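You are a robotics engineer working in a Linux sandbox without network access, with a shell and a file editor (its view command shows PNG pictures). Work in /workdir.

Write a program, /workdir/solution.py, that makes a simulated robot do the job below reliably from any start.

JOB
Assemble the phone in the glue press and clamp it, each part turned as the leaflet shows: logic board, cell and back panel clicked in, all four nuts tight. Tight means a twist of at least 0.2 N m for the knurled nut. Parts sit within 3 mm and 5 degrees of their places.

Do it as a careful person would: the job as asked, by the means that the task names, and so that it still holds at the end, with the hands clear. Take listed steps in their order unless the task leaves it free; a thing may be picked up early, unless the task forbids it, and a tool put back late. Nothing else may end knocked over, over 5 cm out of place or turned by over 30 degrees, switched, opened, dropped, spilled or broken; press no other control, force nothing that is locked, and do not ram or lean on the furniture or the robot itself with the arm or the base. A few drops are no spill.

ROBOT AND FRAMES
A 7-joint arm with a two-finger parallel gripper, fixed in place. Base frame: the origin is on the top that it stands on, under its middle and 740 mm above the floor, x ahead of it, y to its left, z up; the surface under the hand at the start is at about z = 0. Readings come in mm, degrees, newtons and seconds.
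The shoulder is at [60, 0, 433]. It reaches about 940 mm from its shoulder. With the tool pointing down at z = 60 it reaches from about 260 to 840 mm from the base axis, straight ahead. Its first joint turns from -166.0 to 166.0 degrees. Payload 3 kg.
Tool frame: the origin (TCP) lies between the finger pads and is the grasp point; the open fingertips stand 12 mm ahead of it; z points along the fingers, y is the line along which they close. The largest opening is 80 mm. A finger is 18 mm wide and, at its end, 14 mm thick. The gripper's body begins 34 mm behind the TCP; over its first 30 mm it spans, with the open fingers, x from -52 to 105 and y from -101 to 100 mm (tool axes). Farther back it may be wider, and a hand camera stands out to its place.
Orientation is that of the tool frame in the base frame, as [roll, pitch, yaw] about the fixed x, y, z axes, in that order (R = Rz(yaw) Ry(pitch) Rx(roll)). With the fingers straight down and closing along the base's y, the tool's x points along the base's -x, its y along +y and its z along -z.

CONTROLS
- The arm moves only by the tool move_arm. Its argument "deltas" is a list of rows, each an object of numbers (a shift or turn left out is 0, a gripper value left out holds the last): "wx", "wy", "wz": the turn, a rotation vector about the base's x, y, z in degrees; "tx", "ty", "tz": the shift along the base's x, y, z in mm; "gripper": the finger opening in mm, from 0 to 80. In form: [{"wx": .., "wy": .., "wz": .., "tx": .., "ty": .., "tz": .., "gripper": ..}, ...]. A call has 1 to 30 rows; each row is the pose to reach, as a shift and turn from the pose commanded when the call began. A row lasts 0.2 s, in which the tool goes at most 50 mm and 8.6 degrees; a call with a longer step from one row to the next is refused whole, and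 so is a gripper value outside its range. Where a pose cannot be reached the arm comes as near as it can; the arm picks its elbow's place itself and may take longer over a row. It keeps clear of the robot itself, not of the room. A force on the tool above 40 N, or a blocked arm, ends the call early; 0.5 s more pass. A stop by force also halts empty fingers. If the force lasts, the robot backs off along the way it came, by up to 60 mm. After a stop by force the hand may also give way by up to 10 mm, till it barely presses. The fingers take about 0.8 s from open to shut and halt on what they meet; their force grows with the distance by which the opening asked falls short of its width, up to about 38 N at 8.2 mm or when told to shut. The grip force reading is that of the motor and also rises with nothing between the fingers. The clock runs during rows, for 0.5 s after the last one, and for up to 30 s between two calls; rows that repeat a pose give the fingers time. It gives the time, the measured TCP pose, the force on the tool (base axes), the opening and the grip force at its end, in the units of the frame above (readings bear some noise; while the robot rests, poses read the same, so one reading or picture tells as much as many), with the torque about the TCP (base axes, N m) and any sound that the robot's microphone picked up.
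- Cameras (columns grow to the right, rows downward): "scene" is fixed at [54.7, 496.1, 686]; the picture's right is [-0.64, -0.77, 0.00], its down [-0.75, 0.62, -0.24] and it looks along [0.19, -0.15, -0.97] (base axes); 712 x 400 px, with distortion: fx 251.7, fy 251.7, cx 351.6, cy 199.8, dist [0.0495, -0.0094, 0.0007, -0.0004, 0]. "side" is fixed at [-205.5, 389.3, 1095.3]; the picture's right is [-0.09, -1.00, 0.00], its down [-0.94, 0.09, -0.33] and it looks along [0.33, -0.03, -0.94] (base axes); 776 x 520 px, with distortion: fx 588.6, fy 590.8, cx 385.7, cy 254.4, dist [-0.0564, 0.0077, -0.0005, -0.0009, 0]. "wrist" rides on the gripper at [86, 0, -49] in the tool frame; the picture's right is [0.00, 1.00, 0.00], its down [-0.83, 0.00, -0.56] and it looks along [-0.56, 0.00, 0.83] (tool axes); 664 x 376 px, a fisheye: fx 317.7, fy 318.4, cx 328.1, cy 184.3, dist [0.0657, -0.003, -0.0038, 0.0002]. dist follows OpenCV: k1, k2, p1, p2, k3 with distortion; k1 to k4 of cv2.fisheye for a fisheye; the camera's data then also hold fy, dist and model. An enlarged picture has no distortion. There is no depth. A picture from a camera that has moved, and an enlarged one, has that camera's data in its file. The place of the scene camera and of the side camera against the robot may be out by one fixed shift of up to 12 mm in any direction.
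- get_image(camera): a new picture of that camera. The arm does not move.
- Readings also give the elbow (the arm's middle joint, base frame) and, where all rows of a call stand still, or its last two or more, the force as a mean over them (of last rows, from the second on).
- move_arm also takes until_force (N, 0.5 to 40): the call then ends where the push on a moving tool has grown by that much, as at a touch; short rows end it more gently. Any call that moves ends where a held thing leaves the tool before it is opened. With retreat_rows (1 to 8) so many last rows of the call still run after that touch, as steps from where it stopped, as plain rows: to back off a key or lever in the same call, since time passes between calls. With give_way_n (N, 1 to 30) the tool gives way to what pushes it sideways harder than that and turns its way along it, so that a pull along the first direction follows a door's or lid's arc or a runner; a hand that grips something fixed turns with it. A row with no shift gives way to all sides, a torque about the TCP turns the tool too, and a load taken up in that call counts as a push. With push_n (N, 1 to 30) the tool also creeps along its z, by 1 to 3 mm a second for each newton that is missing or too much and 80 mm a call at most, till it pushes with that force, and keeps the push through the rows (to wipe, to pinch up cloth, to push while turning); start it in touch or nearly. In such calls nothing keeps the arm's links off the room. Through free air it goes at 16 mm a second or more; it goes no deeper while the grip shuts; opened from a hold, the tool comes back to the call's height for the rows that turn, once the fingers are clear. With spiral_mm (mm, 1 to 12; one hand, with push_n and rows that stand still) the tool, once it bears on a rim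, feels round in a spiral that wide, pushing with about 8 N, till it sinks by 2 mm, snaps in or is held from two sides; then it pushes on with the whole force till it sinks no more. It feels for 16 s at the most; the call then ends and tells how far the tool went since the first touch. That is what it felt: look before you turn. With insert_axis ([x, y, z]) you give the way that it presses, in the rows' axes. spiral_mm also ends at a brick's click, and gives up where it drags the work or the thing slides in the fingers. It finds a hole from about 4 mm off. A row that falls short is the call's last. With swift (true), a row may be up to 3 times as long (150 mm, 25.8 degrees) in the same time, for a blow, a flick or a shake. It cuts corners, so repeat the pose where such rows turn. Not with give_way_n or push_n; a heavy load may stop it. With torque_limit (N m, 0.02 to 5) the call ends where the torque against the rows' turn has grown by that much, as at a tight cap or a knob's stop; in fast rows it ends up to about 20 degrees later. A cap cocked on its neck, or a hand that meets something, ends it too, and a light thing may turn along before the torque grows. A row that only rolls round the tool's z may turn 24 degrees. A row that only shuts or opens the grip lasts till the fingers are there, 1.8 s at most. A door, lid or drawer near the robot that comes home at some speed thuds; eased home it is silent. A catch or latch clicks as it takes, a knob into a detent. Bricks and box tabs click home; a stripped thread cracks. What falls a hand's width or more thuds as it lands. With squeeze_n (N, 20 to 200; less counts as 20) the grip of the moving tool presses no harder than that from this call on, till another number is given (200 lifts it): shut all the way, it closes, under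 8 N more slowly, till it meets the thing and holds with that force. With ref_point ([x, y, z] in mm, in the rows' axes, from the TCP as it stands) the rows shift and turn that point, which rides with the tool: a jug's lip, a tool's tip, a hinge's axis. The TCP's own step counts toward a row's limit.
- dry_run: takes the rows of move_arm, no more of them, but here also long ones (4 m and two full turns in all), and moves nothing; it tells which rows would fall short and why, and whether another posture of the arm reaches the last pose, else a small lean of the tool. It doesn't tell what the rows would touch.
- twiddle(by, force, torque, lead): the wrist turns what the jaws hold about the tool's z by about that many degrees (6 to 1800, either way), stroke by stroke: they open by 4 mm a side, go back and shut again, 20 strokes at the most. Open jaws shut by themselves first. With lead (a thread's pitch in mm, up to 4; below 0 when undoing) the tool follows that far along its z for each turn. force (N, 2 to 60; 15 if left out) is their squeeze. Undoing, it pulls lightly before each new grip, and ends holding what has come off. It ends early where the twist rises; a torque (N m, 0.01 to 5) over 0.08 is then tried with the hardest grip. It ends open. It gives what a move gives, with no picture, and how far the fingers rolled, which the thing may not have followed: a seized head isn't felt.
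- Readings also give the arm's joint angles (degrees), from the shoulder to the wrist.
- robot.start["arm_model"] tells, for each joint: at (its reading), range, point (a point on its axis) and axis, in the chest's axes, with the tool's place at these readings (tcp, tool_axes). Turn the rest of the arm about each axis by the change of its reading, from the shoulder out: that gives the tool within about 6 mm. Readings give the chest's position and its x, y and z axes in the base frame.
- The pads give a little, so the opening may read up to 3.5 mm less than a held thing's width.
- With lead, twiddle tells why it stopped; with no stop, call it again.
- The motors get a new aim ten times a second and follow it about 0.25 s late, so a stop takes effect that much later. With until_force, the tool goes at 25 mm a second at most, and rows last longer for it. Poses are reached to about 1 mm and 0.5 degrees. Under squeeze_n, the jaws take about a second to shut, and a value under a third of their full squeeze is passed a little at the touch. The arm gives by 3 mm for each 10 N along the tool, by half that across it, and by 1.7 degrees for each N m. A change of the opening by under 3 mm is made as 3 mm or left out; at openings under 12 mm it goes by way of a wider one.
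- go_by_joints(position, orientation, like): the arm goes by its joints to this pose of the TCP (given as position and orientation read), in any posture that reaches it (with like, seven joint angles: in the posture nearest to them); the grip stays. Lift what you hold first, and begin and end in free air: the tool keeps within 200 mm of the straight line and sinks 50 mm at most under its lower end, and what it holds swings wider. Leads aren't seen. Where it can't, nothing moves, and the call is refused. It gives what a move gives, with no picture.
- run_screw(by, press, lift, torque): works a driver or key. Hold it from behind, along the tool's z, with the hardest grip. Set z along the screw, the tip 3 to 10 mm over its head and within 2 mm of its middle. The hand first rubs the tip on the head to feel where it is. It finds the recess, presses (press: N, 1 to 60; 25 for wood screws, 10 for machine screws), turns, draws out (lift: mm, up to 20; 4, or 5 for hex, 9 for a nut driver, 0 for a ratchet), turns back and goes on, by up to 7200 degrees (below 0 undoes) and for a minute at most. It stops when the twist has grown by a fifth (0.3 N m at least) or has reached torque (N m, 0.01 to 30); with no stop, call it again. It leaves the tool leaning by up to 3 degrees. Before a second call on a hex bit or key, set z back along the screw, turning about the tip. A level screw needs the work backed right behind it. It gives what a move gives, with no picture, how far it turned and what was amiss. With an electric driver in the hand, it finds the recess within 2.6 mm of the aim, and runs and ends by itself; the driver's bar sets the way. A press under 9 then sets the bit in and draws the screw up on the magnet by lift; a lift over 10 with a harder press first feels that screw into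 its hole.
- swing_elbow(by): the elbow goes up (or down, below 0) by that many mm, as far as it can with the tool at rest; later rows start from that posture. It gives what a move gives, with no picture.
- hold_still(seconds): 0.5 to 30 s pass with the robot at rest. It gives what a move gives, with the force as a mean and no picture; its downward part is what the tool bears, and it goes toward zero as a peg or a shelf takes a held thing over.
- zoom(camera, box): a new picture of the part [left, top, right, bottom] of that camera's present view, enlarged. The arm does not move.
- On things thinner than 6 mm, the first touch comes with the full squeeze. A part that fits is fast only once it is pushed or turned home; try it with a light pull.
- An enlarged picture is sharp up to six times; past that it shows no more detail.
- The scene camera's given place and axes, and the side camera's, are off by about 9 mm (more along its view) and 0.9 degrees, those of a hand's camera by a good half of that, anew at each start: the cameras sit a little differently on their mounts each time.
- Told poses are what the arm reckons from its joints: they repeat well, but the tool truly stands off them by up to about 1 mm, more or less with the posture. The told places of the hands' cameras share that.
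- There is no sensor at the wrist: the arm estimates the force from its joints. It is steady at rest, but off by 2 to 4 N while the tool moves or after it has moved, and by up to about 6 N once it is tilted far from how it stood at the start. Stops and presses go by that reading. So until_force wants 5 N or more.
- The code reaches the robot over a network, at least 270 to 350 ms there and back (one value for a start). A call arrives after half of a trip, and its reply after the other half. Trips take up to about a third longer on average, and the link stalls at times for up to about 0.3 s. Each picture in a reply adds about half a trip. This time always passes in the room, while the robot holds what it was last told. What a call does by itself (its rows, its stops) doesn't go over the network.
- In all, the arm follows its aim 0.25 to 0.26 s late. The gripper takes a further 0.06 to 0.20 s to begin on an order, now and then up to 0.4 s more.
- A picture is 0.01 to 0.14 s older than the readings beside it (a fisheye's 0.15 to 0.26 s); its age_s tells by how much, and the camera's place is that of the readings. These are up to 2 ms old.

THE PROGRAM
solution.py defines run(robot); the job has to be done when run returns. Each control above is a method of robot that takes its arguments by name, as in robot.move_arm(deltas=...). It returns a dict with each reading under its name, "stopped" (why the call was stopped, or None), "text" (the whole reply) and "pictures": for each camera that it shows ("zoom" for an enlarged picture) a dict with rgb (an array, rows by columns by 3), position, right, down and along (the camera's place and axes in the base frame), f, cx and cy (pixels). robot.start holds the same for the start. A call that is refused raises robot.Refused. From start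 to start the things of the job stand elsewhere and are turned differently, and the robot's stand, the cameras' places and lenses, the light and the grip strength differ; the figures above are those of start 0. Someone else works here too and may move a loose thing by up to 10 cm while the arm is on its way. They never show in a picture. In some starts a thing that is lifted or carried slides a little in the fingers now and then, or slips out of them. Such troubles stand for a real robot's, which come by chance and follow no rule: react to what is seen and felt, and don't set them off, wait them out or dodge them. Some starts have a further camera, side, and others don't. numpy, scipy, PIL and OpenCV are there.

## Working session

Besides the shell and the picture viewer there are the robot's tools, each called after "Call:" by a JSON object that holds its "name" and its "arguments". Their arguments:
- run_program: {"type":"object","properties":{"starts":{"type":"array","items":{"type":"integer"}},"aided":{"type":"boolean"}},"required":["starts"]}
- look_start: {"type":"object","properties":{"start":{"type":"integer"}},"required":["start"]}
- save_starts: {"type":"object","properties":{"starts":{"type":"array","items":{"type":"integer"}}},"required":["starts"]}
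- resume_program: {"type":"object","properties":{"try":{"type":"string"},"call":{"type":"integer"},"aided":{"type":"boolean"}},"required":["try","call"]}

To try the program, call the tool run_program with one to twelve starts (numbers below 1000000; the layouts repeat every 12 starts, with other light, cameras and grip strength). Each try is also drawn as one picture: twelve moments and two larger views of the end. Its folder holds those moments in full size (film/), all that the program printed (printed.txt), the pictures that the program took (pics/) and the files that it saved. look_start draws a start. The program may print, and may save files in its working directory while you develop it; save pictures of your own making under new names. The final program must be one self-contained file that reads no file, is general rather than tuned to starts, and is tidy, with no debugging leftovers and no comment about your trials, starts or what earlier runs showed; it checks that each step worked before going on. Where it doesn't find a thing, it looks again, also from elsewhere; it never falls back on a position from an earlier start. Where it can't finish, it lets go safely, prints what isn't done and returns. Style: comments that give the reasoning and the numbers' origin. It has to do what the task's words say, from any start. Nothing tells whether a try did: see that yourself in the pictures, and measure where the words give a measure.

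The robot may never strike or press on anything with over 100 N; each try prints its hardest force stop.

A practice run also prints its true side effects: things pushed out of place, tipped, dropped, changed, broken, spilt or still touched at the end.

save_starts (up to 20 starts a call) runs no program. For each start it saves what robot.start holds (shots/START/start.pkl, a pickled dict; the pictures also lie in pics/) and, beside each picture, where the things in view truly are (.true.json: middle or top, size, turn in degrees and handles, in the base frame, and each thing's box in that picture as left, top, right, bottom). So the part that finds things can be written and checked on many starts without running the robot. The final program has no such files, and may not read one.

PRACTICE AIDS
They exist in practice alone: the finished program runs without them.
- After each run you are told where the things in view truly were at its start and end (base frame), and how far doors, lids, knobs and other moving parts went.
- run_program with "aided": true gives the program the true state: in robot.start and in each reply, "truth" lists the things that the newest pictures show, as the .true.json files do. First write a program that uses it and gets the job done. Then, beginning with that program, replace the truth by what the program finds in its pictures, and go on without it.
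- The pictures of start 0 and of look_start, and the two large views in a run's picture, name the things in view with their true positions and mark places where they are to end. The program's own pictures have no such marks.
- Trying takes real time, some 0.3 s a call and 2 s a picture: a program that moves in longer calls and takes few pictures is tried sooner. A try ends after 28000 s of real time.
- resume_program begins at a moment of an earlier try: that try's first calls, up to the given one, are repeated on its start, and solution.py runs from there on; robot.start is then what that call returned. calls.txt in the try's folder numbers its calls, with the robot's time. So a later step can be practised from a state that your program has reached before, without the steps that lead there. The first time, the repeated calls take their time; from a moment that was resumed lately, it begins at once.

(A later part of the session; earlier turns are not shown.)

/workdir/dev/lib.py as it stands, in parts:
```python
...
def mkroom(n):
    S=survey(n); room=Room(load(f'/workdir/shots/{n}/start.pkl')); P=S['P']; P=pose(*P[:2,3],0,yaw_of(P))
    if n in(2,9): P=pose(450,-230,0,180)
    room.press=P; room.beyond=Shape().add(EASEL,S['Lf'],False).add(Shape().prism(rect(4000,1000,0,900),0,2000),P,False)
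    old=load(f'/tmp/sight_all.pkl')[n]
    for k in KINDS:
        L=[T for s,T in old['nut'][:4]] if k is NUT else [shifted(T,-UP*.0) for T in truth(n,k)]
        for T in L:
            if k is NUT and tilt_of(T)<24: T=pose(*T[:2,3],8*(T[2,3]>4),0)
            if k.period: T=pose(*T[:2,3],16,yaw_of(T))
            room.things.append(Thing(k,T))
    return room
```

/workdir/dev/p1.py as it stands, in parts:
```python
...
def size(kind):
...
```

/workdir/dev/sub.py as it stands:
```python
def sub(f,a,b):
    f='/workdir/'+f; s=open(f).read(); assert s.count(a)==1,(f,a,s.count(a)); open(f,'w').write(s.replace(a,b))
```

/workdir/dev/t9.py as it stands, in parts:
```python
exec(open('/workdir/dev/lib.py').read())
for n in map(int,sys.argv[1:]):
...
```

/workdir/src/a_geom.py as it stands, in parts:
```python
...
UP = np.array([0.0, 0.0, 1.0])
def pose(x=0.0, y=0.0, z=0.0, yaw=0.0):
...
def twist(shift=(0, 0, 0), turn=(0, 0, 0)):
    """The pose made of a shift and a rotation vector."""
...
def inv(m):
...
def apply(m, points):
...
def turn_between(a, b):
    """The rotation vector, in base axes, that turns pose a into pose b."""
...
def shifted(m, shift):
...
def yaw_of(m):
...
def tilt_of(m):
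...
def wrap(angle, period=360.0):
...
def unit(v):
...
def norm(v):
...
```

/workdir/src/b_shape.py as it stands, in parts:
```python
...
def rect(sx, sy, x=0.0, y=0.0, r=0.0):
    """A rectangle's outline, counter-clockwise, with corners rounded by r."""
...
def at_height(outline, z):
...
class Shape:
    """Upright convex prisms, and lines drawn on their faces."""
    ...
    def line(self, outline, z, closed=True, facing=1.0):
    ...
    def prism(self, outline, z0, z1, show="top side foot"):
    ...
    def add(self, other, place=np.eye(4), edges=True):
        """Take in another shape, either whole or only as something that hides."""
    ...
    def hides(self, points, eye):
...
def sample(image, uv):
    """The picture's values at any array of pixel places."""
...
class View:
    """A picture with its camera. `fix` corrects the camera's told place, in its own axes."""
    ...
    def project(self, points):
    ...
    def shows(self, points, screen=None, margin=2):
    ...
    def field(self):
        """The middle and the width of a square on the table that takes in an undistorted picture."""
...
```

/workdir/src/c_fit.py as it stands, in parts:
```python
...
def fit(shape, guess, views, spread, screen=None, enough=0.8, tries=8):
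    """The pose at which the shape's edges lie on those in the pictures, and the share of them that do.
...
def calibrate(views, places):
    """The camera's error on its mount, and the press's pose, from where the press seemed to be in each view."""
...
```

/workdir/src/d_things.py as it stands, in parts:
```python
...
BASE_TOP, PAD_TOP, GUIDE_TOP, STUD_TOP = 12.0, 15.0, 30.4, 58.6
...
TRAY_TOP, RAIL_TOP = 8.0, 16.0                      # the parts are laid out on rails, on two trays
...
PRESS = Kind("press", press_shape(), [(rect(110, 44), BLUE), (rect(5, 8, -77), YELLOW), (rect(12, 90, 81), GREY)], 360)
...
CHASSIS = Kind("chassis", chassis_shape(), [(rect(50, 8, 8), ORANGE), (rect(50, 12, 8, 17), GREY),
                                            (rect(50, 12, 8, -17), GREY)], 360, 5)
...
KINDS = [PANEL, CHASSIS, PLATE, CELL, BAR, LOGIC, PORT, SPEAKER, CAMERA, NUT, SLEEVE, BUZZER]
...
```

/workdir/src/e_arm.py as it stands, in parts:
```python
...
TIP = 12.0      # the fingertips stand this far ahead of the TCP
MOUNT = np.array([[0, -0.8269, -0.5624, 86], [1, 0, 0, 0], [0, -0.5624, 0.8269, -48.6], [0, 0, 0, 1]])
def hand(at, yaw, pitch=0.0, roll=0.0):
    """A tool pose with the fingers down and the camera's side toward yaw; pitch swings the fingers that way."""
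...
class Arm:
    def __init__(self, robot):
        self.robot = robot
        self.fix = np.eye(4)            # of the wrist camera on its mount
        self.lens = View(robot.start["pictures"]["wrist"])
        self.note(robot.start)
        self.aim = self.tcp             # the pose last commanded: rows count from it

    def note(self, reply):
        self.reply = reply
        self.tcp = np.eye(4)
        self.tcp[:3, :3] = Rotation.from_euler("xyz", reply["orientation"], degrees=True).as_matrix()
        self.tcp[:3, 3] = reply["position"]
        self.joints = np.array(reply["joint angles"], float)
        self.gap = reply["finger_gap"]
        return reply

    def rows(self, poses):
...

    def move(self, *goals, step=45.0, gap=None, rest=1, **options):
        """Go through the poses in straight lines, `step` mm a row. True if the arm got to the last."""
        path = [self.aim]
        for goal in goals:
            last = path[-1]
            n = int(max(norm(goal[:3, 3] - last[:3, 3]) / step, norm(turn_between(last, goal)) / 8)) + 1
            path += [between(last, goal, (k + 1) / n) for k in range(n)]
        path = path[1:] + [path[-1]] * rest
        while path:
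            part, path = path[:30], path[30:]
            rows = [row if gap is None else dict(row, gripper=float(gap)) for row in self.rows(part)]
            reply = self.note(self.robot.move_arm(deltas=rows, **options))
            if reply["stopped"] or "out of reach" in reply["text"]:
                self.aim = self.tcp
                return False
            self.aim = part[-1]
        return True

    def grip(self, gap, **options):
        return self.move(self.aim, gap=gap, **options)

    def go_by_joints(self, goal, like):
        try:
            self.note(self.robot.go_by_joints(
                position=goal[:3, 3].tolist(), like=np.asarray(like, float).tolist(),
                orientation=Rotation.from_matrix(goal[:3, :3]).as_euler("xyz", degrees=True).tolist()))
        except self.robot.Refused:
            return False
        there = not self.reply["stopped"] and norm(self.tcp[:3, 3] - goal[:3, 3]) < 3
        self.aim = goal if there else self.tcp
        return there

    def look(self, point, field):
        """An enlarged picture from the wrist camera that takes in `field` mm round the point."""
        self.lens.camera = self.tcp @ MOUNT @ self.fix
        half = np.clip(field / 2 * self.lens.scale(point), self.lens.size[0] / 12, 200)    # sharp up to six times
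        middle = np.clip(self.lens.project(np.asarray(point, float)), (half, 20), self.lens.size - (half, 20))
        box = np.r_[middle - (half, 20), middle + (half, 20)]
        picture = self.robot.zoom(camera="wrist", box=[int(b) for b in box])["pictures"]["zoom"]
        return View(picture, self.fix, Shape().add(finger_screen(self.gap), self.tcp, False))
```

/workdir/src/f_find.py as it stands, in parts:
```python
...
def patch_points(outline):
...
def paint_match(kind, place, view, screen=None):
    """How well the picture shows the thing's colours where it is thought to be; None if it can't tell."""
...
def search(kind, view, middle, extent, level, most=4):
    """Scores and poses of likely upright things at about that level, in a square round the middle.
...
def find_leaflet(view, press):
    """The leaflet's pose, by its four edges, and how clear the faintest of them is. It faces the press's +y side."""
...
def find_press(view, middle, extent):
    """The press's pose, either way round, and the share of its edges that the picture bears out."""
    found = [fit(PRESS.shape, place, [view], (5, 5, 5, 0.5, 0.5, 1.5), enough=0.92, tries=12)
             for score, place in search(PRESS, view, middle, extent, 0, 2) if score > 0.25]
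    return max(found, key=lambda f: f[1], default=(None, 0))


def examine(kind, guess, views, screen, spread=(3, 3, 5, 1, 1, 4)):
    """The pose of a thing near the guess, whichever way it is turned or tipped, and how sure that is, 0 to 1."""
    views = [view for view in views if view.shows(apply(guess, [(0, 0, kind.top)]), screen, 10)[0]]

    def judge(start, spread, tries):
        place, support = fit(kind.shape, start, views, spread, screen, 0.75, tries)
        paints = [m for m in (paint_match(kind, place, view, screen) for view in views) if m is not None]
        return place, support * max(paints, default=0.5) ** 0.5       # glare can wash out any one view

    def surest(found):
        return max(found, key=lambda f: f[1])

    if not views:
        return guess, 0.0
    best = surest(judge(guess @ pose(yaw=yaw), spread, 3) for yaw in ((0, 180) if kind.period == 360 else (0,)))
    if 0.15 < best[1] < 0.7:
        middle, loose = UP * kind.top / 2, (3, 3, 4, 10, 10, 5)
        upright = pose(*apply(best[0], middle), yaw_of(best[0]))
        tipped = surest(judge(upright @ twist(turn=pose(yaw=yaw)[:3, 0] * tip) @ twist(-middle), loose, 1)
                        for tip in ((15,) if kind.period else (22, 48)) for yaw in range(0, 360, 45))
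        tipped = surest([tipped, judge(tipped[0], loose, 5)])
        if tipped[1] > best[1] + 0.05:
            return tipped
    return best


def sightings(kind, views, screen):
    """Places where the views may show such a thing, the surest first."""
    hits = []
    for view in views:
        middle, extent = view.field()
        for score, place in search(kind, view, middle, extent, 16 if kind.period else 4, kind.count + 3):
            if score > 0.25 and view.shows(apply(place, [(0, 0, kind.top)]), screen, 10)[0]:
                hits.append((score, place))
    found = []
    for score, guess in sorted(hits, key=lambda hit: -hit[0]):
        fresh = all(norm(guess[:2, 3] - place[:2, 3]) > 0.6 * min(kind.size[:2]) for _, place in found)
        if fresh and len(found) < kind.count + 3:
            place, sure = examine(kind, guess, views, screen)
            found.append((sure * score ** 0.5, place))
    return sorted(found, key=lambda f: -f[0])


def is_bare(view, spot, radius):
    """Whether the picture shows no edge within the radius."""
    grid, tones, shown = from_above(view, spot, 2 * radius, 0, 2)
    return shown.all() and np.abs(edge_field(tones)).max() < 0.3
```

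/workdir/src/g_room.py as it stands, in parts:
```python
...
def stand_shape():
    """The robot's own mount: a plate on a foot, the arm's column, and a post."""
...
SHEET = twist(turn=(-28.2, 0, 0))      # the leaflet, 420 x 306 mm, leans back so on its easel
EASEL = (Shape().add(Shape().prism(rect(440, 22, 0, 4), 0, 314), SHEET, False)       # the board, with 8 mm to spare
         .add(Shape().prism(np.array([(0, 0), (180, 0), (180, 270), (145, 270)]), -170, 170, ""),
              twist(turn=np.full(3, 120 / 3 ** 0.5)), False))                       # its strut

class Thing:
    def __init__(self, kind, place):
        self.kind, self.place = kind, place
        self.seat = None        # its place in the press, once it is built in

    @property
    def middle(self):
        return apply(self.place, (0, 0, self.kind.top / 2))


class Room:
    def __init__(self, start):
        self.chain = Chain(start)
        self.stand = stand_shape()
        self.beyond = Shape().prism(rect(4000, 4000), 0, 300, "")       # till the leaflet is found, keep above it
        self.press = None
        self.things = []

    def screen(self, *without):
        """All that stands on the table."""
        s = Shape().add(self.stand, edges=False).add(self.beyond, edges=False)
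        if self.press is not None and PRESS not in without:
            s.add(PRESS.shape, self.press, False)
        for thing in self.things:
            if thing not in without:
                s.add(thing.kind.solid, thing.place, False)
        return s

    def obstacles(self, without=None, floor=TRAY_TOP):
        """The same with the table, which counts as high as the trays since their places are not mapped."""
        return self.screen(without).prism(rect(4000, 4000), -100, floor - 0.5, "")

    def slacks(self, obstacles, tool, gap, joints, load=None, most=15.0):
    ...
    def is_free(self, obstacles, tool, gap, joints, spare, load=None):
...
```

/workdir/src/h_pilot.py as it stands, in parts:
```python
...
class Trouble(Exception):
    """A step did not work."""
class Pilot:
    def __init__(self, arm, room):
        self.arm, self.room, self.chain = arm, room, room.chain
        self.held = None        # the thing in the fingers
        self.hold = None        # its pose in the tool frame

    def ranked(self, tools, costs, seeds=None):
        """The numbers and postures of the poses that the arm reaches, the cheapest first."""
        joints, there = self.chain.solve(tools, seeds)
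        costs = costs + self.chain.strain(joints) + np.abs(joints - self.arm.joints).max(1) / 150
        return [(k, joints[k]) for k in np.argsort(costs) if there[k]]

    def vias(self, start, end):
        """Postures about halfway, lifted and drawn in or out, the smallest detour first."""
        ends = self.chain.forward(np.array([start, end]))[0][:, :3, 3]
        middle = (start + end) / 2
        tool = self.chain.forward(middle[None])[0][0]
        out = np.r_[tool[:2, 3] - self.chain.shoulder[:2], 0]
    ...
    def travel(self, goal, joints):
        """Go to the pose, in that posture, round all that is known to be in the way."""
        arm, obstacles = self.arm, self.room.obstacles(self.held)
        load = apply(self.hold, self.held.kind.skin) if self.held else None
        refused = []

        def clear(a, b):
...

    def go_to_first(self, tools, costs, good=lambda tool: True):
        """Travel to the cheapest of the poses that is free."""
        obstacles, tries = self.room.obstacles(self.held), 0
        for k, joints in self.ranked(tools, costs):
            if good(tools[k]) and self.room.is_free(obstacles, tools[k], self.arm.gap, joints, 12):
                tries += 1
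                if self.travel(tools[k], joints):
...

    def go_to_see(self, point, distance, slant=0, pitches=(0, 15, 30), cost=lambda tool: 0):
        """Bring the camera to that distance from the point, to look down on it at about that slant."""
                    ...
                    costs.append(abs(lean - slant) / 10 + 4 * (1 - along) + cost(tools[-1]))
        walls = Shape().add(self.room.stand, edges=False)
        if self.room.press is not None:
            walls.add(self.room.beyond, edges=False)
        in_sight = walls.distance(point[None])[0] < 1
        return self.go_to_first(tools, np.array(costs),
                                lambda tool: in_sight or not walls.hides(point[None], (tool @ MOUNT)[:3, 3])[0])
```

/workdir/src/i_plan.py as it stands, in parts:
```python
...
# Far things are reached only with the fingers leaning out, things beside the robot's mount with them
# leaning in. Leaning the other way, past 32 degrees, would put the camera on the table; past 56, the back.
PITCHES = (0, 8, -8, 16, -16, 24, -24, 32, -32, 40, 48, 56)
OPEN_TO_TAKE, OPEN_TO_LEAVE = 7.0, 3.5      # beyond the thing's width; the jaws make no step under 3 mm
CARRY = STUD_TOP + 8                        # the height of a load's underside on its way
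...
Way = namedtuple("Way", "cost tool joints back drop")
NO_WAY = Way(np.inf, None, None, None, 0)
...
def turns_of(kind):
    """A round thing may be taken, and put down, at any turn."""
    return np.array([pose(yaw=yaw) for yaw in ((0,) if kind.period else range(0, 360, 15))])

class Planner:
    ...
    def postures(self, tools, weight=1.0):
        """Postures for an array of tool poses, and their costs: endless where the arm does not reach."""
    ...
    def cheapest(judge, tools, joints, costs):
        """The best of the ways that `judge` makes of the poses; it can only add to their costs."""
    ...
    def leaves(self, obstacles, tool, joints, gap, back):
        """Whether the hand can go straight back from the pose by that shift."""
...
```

View /workdir/v/a.png

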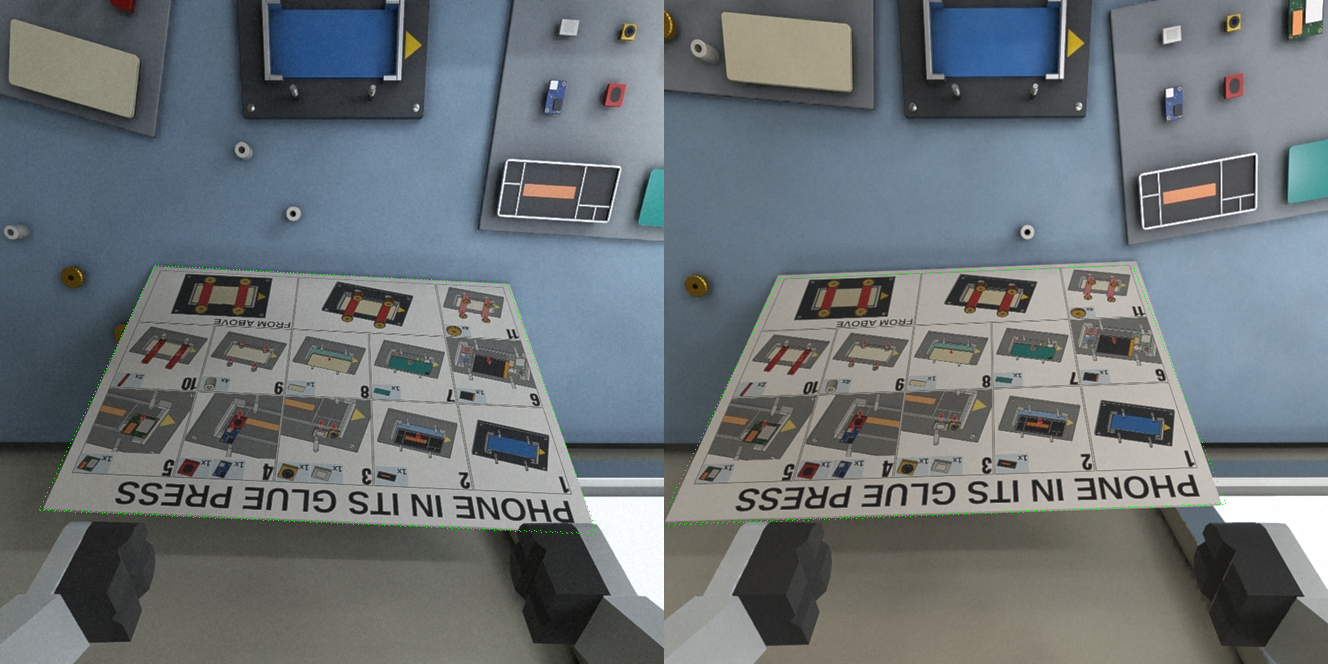

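```bash
cd /workdir && python3 - <<'E'
exec(open('dev/sub.py').read())
f='src/g_room.py'
s=open(f).read(); a=s.index('SHEET = '); b=s.index('class Thing')
s=s[:a]+'''SHEET = twist((0, 0, 2.6), (-28.8, 0, 0))       # the leaflet, 420 x 306 mm, leans back so on its easel
LEAFLET = Shape().add(Shape().prism(rect(420, 2, 0, 1), 0, 306), SHEET)
WALL = Shape().prism(rect(4000, 1000, 0, 940), 0, 2000)         # the table ends some 460 mm behind the press


def easel_shape(spare):
    """The leaflet's board and the strut behind it."""
    strut = Shape().prism(np.array([(0, 0), (180, 0), (180, 270), (148, 270)]), -170, 170)
    board = Shape().prism(rect(420 + 2 * spare, 8 + 2 * spare, 0, 4), -spare, 306 + spare)
    return Shape().add(board, SHEET, False).add(strut, twist(turn=np.full(3, 120 / 3 ** 0.5)), False)


'''+s[b:]
open(f,'w').write(s)
sub(f,'''        self.things = []

''','''        self.things = []

    def of(self, kind):
        return [thing for thing in self.things if thing.kind is kind]

    def set_leaflet(self, place, spare):
        self.beyond = Shape().add(easel_shape(spare), place, False).add(WALL, self.press, False)

    def set_press(self, place):
        self.press = place
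        for thing in self.things:
            if thing.seat is not None:
                thing.place = place @ thing.seat

''')
sub('src/i_plan.py',"(0, 8, -8, 16, -16, 24, -24, 32, -32, 40, 48, 56)","(0, 8, -8, 16, -16, 24, -24, 30, -30, 35, -35, 41, 47, 52, 57)")
sub('src/i_plan.py',"past 32 degrees, would put the camera on the table; past 56, the back.","past 35 degrees, would put the camera on the table; past 57, the back.")
sub('src/i_plan.py',"range(0, 360, 15)","range(0, 360, 10)")
sub('dev/lib.py',"room.beyond=Shape().add(EASEL,S['Lf'],False).add(Shape().prism(rect(4000,1000,0,900),0,2000),P,False)","v=S['leaf']; v.camera=v.told@S['fix']; L=S['Lf'] if n in(0,2,9) else fit(LEAFLET,S['Lf'],[v]+S['scan'],(6,6,.5,.2,.2,1.5),stand_shape())[0]; room.set_leaflet(L,4); room.leaf=L")

f='src/f_find.py'
s=open(f).read(); a=s.index('def examine'); b=s.index('def is_bare')
s=s[:a]+'''def surest(found):
    return max(found, key=lambda f: f[1])


def judge(kind, guess, views, screen, spread, tries):
    """The pose that the edges give, and how sure that is by edges and colours, 0 to 1."""
    place, support = fit(kind.shape, guess, views, spread, screen, 0.8, tries)
    paints = [m for m in (paint_match(kind, place, view, screen) for view in views) if m is not None]
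    return place, support * max(paints, default=0.5) ** 0.5       # glare can wash out any one view


def upright(kind, place):
    middle = UP * kind.top / 2
    return pose(*(apply(place, middle) - middle), yaw_of(place))


def examine(kind, guess, views, screen, enough=0.7):
    """The pose of a thing near the guess and how sure that is. Short of enough, it may be tipped."""
    views = [view for view in views if view.shows(apply(guess, [(0, 0, kind.top)]), screen, 10)[0]]
    if not views:
        return guess, 0.0
    middle, loose = UP * kind.top / 2, (3, 3, 4, 10, 10, 5)
    best = judge(kind, upright(kind, guess), views, screen, (3, 3, 5, 1, 1, 4), 4)
    if kind.period == 360:
        best = surest([best, judge(kind, upright(kind, best[0]) @ pose(yaw=180), views, screen, (3, 3, 5, 1, 1, 4), 4)])
    if 0.12 < best[1] < enough:
        starts = [guess] + [upright(kind, best[0]) @ twist(middle, pose(yaw=yaw)[:3, 0] * tip) @ twist(-middle)
                            for tip in ((15,) if kind.period else (22, 48)) for yaw in range(0, 360, 45)]
        tipped = surest(judge(kind, start, views, screen, loose, 1) for start in starts)
        tipped = surest([tipped, judge(kind, tipped[0], views, screen, loose, 5)])
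        if tipped[1] > best[1] + 0.08:
            return tipped
    return best


def sightings(kind, views, screen, wanted, doubt, levels):
    """The likeliest places of so many things of the kind. doubt(place) lowers the score of a place."""
    hits = [(place, score * doubt(place)) for view in views for level in levels
            for score, place in search(kind, view, *view.field(), level, kind.count + 3)
            if view.shows(apply(place, [(0, 0, kind.top)]), screen, 10)[0]]
    found = []
    for guess, score in sorted(hits, key=lambda hit: -hit[1]):
        if score < 0.2 or len(found) == wanted + 4 or sum(sure > 0.6 for _, sure in found) == wanted:
            break
        if all(norm(guess[:2, 3] - place[:2, 3]) > 0.6 * min(kind.size[:2]) for place, _ in found):
            place, sure = examine(kind, guess, views, screen, 0.55 if len(found) < wanted else 0)
            found.append((place, sure * score ** 0.5))
    return [place for place, sure in sorted(found, key=lambda f: -f[1])[:wanted] if sure > 0.25]


'''+s[b:]
open(f,'w').write(s)
sub(f,"(5, 5, 5, 0.5, 0.5, 1.5), enough=0.92, tries=12)","(5, 5, 8, 0.5, 0.5, 1.5), enough=0.9, tries=12)")
sub(f,'''    return max(found, key=lambda f: f[1], default=(None, 0))''','''    return surest(found + [(None, 0.0)])''')

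f='src/e_arm.py'
sub(f,'''        self.note(robot.start)
''','''        self.snaps = 0                  # clicks heard so far
        self.note(robot.start)
''')
sub(f,'''        self.gap = reply["finger_gap"]
''','''        self.gap = reply["finger_gap"]
        self.snaps += any(line.startswith("heard") and "snap" in line for line in reply["text"].splitlines())
''')
sub(f,'''    def move(self, *goals, step=45.0, gap=None, rest=1, **options):
        """Go through the poses in straight lines, `step` mm a row. True if the arm got to the last."""''','''    def move(self, *goals, step=45.0, turn=8.0, gap=None, rest=1, **options):
        """Go through the poses in straight lines, so many mm and degrees a row. True if the arm got to the last."""''')
sub(f,"norm(turn_between(last, goal)) / 8)","norm(turn_between(last, goal)) / turn)")
sub(f,'''    def grip(self, gap, **options):
        return self.move(self.aim, gap=gap, **options)
''','''    def grip(self, gap):
        return self.move(self.aim, gap=gap)

    def feel(self, goal, step, force=7.0):
        """Go toward the goal; True if something is touched first. The force is noisy, so a touch has to repeat."""
        last = None
        for _ in range(6):
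            if self.move(goal, step=step, until_force=force):
                return False
            if last is not None and norm(self.tcp[:3, 3] - last) < 0.7:
                break
            last, step = self.tcp[:3, 3], min(step, 1.5)
        return True

    def settle(self, goal, back, within):
        """Come to the goal more exactly than one move does; True if something is touched first.

        The joints stick, so each new try, aimed off by what the last one missed, starts from 3 mm back.
        """
        for tries_left in (3, 2, 1, 0):
            aim = goal if tries_left == 3 else shifted(aim, -0.8 * miss)
            if tries_left < 3:
                self.move(shifted(aim, 3 * unit(back)), rest=0)
            if self.feel(aim, 2):
                return True
            miss = self.tcp[:3, 3] - goal[:3, 3]
            if norm(miss) < within:
                break
        return False
''')
s=open(f).read(); a=s.index('        for tries_left in'); b=s.index('    def go_by_joints')
s=s[:a]+'''        aim = goal
        for tries in range(5):
            if tries:
                self.move(shifted(aim, 3 * unit(back)), rest=0)
            if self.feel(aim, 2):
                return True
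            miss = self.tcp[:3, 3] - goal[:3, 3]
            if norm(miss) < within:
                break
            aim = shifted(aim, -0.8 * miss)
        return False

'''+s[b:]
open(f,'w').write(s)

f='src/h_pilot.py'
sub(f,'''        self.hold = None        # its pose in the tool frame
''','''        self.hold = None        # its pose in the tool frame

    @property
    def load(self):
        return apply(self.hold, self.held.kind.skin) if self.held else None

    def look(self, point, field):
        """A picture in which the held thing counts as hiding what is behind it."""
        view = self.arm.look(point, field)
        if self.held:
            view.hand.add(self.held.kind.solid, self.arm.tcp @ self.hold, False)
        return view
''')
sub(f,'''        arm, obstacles = self.arm, self.room.obstacles(self.held)
        load = apply(self.hold, self.held.kind.skin) if self.held else None
        refused = []
''','''        arm, obstacles, load, refused = self.arm, self.room.obstacles(self.held), self.load, []
''')
sub(f,'''    def go_to_first(self, tools, costs, good=lambda tool: True):
        """Travel to the cheapest of the poses that is free."""
        obstacles, tries = self.room.obstacles(self.held), 0
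        for k, joints in self.ranked(tools, costs):
            if good(tools[k]) and self.room.is_free(obstacles, tools[k], self.arm.gap, joints, 12):
''','''    def go_to_view(self, point, tools, costs, seeds=None, spare=12):
        """Travel to the cheapest of the poses that is free and has the point in sight."""
        walls = Shape().add(self.room.stand, edges=False)
        if self.room.press is not None:
            walls.add(self.room.beyond, edges=False)
        obstacles, load, tries = self.room.obstacles(self.held), self.load, 0
        for k, joints in self.ranked(tools, costs, seeds):
            hidden = walls.distance(point[None])[0] > 1 and walls.hides(point[None], (tools[k] @ MOUNT)[:3, 3])[0]
            if not hidden and self.room.is_free(obstacles, tools[k], self.arm.gap, joints, spare, load):
''')
s=open(f).read(); a=s.index('        walls = Shape().add(self.room.stand, edges=False)\n        if self.room.press is not None:\n            walls.add(self.room.beyond, edges=False)\n        in_sight')
s=s[:a]+'''        return self.go_to_view(point, tools, np.array(costs))

    def go_to_peek(self, point, hover, joints):
        """Go near the hover pose, to see the point along another line of sight: two lines give its depth."""
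        first = unit((hover @ MOUNT)[:3, 3] - point)
        tools, costs = [], []
        for shift in [(0, 0, 60)] + [apply(pose(yaw=yaw), (out, 0, up)) for yaw in range(0, 360, 30)
                                     for out in (50, 90) for up in (25, 60, 100)]:
            tool = shifted(hover, shift)
            camera = tool @ MOUNT
            sight = unit(camera[:3, 3] - point)
            right, down, along = -sight @ camera[:3, :3]
            if abs(right) < 0.6 and -0.6 < down < 0.15:
                tools.append(tool)
                costs.append(max(0, 0.5 - norm(sight - first)) * 15 + 4 * (1 - sight[2]) + norm(shift) / 100)
        return bool(tools) and self.go_to_view(point, tools, np.array(costs), joints, 6)
'''
open(f,'w').write(s)

f='src/i_plan.py'
s=open(f).read()
s+='''
    def way_to_touch(self, point, without, leeway, drag=(0, 0, 0)):
        """The best way to set the shut fingertips on a point in the press, or within the leeway of it."""
        obstacles, yaw = self.room.obstacles(without, 0), yaw_of(self.room.press)
        tools = np.array([hand(point, yaw + turn, pitch) @ twist((9 * np.sign(pitch), 0, -TIP))
                          for turn in range(0, 360, 30) for pitch in PITCHES[:11]])
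        joints, costs = self.postures(tools, 4)
        shifts = np.dstack(np.meshgrid(*(np.linspace(-x, x, 5) for x in leeway), [0])).reshape(-1, 3)
        shifts = np.unique(shifts, axis=0) @ self.room.press[:3, :3].T

        def judge(cost, tool, joints):
            free = all(self.room.is_free(obstacles, t, 0, joints, 1.5) for t in (tool, shifted(tool, drag)))
            back = UP * (CARRY - point[2])
            return Way(cost, tool, joints, back, 0) if free and self.leaves(obstacles, tool, joints, 0, back) else NO_WAY

        return self.cheapest(judge, [shifted(tool, shift) for tool in tools for shift in shifts],
                             np.repeat(joints, len(shifts), 0),
                             (costs[:, None] + np.linalg.norm(shifts, axis=1) / 4).ravel())
'''
open(f,'w').write(s)
E
cat > src/j_scout.py <<'E'
# ----------------------------------------------------------------------------
# Finding out where everything is.
# ----------------------------------------------------------------------------


class Scout:
    def __init__(self, pilot):
        self.pilot, self.arm, self.room = pilot, pilot.arm, pilot.room
        self.mirages = []       # kinds and places that a close look did not bear out
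        self.overview = []      # the newest pictures of the whole table

    def press_from_above(self, spots):
        """A picture of the press and its pose in it, looked for round each spot in turn."""
        for spot in spots:
            if not self.pilot.go_to_see(spot, 440):
                continue
            for _, guess in search(PRESS, self.pilot.look(spot, 560), spot, 560, 0, 2):
                view = self.pilot.look(guess[:3, 3], 320)
                place, support = find_press(view, guess[:3, 3], 320)
                if support > 0.45:
                    # The arrow is the only light patch on the dark base.
                    ends = [apply(place, at_height(patch_points(rect(5, 8, x)), BASE_TOP)) for x in (-77, 77)]
                    light = [sample(view.rgb, view.project(end)).mean() for end in ends]
                    return view, place @ pose(yaw=180 * (light[1] > light[0]))
        raise Trouble("the press was not found")

    def leaflet_from_above(self):
        """A picture of the leaflet and its pose. It is the one tall thing on the table."""
        press = self.room.press
        for x in (0, 100, -100):
            middle = apply(press, (x, 270, 135))
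            if self.pilot.go_to_see(middle, 440, 15, cost=lambda tool: (inv(press) @ tool @ MOUNT)[1, 3] / 100):
                view = self.pilot.look(middle, 700)
                score, place = find_leaflet(view, press)
                if score > 0.4:
                    return view, place
        raise Trouble("the leaflet was not found")

    def calibrate_camera(self):
        """Look at the press from four sides: where it seems to move, the camera is off on its mount."""
        views, places, tried = [], [], []

        def sameness(tool):
            return max((tool[:2, 0] @ other[:2, 0] for other in tried), default=0) * 6

        for distance, slant in ((260, 15), (200, 15), (220, 30), (200, 15)) * 2:
            middle = apply(self.room.press, (0, 0, 20))
            if len(views) < 4 and self.pilot.go_to_see(middle, distance, slant, (0,), sameness):
                tried.append(self.arm.tcp)
                view = self.pilot.look(middle, 230)
                place, support = find_press(view, middle, 260)
                if support > 0.78:
                    views.append(view)
                    places.append(place @ pose(yaw=180 * (place[:2, 0] @ self.room.press[:2, 0] < 0)))
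                    self.arm.fix, press, _ = calibrate(views, places)
                    self.room.set_press(pose(*press[:3, 3], yaw_of(press)))
        if len(views) < 2:
            raise Trouble("the wrist camera does not show the press clearly")

    def survey(self, pictures):
        """Find the press, the leaflet and all the parts. The start's pictures only tell where to look first."""
        hints = sorted((hit for picture in pictures for hit in search(PRESS, View(picture), (300, 0), 1800, 0, 2)),
                       key=lambda hit: -hit[0])
        view, press = self.press_from_above([place[:3, 3] for _, place in hints[:3]] + [
            apply(pose(yaw=yaw), (450, 0, 0)) for yaw in (0, 40, -40, 80, -80, 120, -120)])
        self.arm.fix, press, _ = calibrate([view], [press])
        self.room.press = pose(*press[:2, 3], 0, yaw_of(press))
        high, self.room.beyond = self.room.beyond, Shape()
        self.room.press, press = None, self.room.press
        self.room.beyond = high
        view, leaflet = self.leaflet_from_above(press)
        self.room.press = press
        self.room.set_leaflet(leaflet, 20)
        self.calibrate_camera()
        self.scan(0)
        view.camera = view.told @ self.arm.fix
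        leaflet, support = fit(LEAFLET, leaflet, [view] + self.overview, (6, 6, 0.5, 0.2, 0.2, 1.5), self.room.stand)
        self.room.set_leaflet(leaflet, 4 if support > 0.6 else 10)
        self.take_stock(self.overview, KINDS)

    def scan(self, attempt):
        """Pictures of the table, which is 1300 x 830 mm with the press near its middle; each attempt from elsewhere."""
        columns = (-400, -200, 0, 200, 400) if attempt % 2 == 0 else (-500, -300, -100, 100, 300, 500)
        rows = (190, -80) if attempt % 2 == 0 else (260, 30, -200)
        self.overview = []
        for k, x in enumerate(columns):
            for y in rows[::(-1) ** k]:
                spot = apply(self.room.press, (x, y, 10))
                if self.pilot.go_to_see(spot, 330, 15 * min(attempt, 2), (15, 30)):
                    self.overview.append(self.pilot.look(spot, 430))

    def take_stock(self, views, kinds, anyhow=False):
        """Note the things of these kinds that are missing and that the views show; anyhow: at any height."""
        room = self.room
        for kind in kinds:
            others = Shape().add(PRESS.solid, room.press, False)
            for thing in room.things:
                others.add(thing.kind.solid, thing.place, False)
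            taken = [thing.place for thing in room.of(kind)] + [place for k, place in self.mirages if k is kind]

            def doubt(place):
                if any(norm(place[:2, 3] - other[:2, 3]) < 0.6 * min(kind.size[:2]) for other in taken):
                    return 0
                return 0.5 if others.hides(place[None, :3, 3] * (1, 1, 0), place[:3, 3] + 100 * UP)[0] else 1

            wanted = kind.count - len(room.of(kind))
            levels = (RAIL_TOP, TRAY_TOP / 2)[::1 if kind.period else -1][:1 + anyhow]
            for place in sightings(kind, views, room.walls(), wanted, doubt, levels) if wanted else ():
                # Of the turns that look alike, take the one that is laid out as it is to be built in.
                alike = kind.period or 1
                off = yaw_of(place) - yaw_of(room.press)
                room.things.append(Thing(kind, place @ pose(yaw=wrap(off, alike) - off)))

    def seek(self, kind, near=None):
        """Find a missing thing: first round the place where it was, from two sides, then on the whole table."""
        count = len(self.room.of(kind))
        for distance, slant in ((300, 0), (330, 30)) if near is not None else ():
            spot = np.r_[near[:2], 10]
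            if self.pilot.go_to_see(spot, distance, slant):
                self.take_stock([self.pilot.look(spot, 330)], [kind], True)
                if len(self.room.of(kind)) > count:
                    return
        for attempt in range(3):
            self.scan(attempt)
            self.take_stock(self.overview, [kind], True)
            if len(self.room.of(kind)) > count:
                return
        raise Trouble(f"no {kind.name} was found")

    def measure(self, thing, views):
        """Update a loose thing's pose from close pictures. False if they do not show it."""
        kind, screen = thing.kind, self.room.screen(thing)
        place, sure = examine(kind, thing.place, views, screen)
        if sure < 0.45:
            return False
        level = min((0, TRAY_TOP, RAIL_TOP), key=lambda z: abs(z - place[2, 3]))
        if tilt_of(place) < 3 and abs(level - place[2, 3]) < 2:
            flat = pose(*place[:2, 3], level, yaw_of(place))
            place, _ = fit(kind.shape, flat, views, (1, 1, 0.4, 0.3, 0.3, 2), screen, 0.8, 3)
        thing.place = place if kind.period else place @ pose(yaw=yaw_of(inv(place) @ thing.place))
        return True

    def measure_press(self, views, inside):
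        """The press's pose in close pictures, or with `inside` the one that its chassis gives. None if unclear."""
        room = self.room
        if inside:
            chassis = room.of(CHASSIS)[0]
            place, support = fit(CHASSIS.shape, chassis.place, views, (1, 1, 0.5, 0.15, 0.15, 0.4),
                                 room.screen(chassis), 0.7, 4)
            place = place @ inv(chassis.seat)
        else:
            place, support = fit(PRESS.shape, room.press, views, (1, 1, 0.5, 0.15, 0.15, 0.3),
                                 room.screen(PRESS), 0.7, 4)
        return place if support > 0.45 else None

    def measure_hold(self):
        """Update how the held thing sits in the fingers."""
        pilot, kind = self.pilot, self.pilot.held.kind
        grip = self.arm.tcp @ twist((0, 0, TIP - 2))
        place = self.arm.tcp @ pilot.hold
        shape = Shape().add(kind.shape, inv(grip) @ place)
        view = self.arm.look(apply(place, (0, 0, kind.top / 2)), 2.4 * kind.radius + 16)
        best = fit(shape, grip, [view], (0.5, 1, 0.25, 1, 1, 1.5), None, 0.7, 3)
        if best[1] < 0.7:
            # It has slid: the pads leave it free only to shift in their plane and to pivot.
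            slid = fit(shape, grip, [view], (4, 0.5, 3, 1, 12, 1.5), None, 0.75, 24)
            best = slid if slid[1] > best[1] + 0.08 else best
        if best[1] > 0.35:
            hold = inv(self.arm.tcp) @ best[0] @ inv(grip) @ place
            pilot.hold = hold if kind.period else hold @ pose(yaw=yaw_of(inv(hold) @ pilot.hold))
        return best[1] > 0.35
E
python3 - <<'E'
exec(open('/workdir/dev/sub.py').read())
f='src/j_scout.py'
sub(f,'''        self.room.press = pose(*press[:2, 3], 0, yaw_of(press))
        high, self.room.beyond = self.room.beyond, Shape()
        self.room.press, press = None, self.room.press
        self.room.beyond = high
        view, leaflet = self.leaflet_from_above(press)
        self.room.press = press
''','''        self.room.set_press(pose(*press[:2, 3], 0, yaw_of(press)))
        view, leaflet = self.leaflet_from_above()
''')
f='src/g_room.py'
sub(f,'''        self.beyond = Shape().prism(rect(4000, 4000), 0, 300, "")       # till the leaflet is found, keep above it
''','''        self.beyond = Shape()       # the leaflet and the wall behind it, once found
''')
sub(f,'''    def screen(self, *without):
        """All that stands on the table."""
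        s = Shape().add(self.stand, edges=False).add(self.beyond, edges=False)
''','''    def walls(self):
        return Shape().add(self.stand, edges=False).add(self.beyond, edges=False)

    def screen(self, *without):
        """All that stands on the table."""
        s = self.walls()
''')
sub(f,'''        """The same with the table, which counts as high as the trays since their places are not mapped."""
        return self.screen(without).prism(rect(4000, 4000), -100, floor - 0.5, "")
''','''        """The same with the table. That counts as high as the trays, or as the leaflet till it is found."""
        return self.screen(without).prism(rect(4000, 4000), -100, floor - 0.5 if self.beyond.solids else 300, "")
''')
f='src/h_pilot.py'
sub(f,'''        walls = Shape().add(self.room.stand, edges=False)
        if self.room.press is not None:
            walls.add(self.room.beyond, edges=False)
        obstacles, load, tries = self.room.obstacles(self.held), self.load, 0
''','''        walls, obstacles, load, tries = self.room.walls(), self.room.obstacles(self.held), self.load, 0
''')
E
export OMP_NUM_THREADS=1 OPENBLAS_NUM_THREADS=1; (python3 dev/t9.py 7 > /tmp/o1 2>&1 &  python3 dev/t9.py 8 > /tmp/o2 2>&1; wait); cat /tmp/o1 /tmp/o2
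```

```text
7 18  chas:1 came:9p24d11 buzz:8p24d5 spea:7p8d12 port:8p8d12 logi:8p16d12 cell:2d4 back:1 pres:1 slee:0 slee:1 slee:3p16 slee:0 bar:2 bar:0 nut:2p8 nut:2p8 nut:7p30 nut:1
8 30  chas:NONE(0) came:9p24d11 buzz:7p24d5 spea:8p16d12 port:7p8d12 logi:10p24d12 cell:6p16d3 back:12p16d10 pres:6p16d3 slee:3p16 slee:4p24 slee:10p30 slee:1 bar:5p24 bar:3 nut:3p16 nut:3p16 nut:7p16 nut:2p8
```

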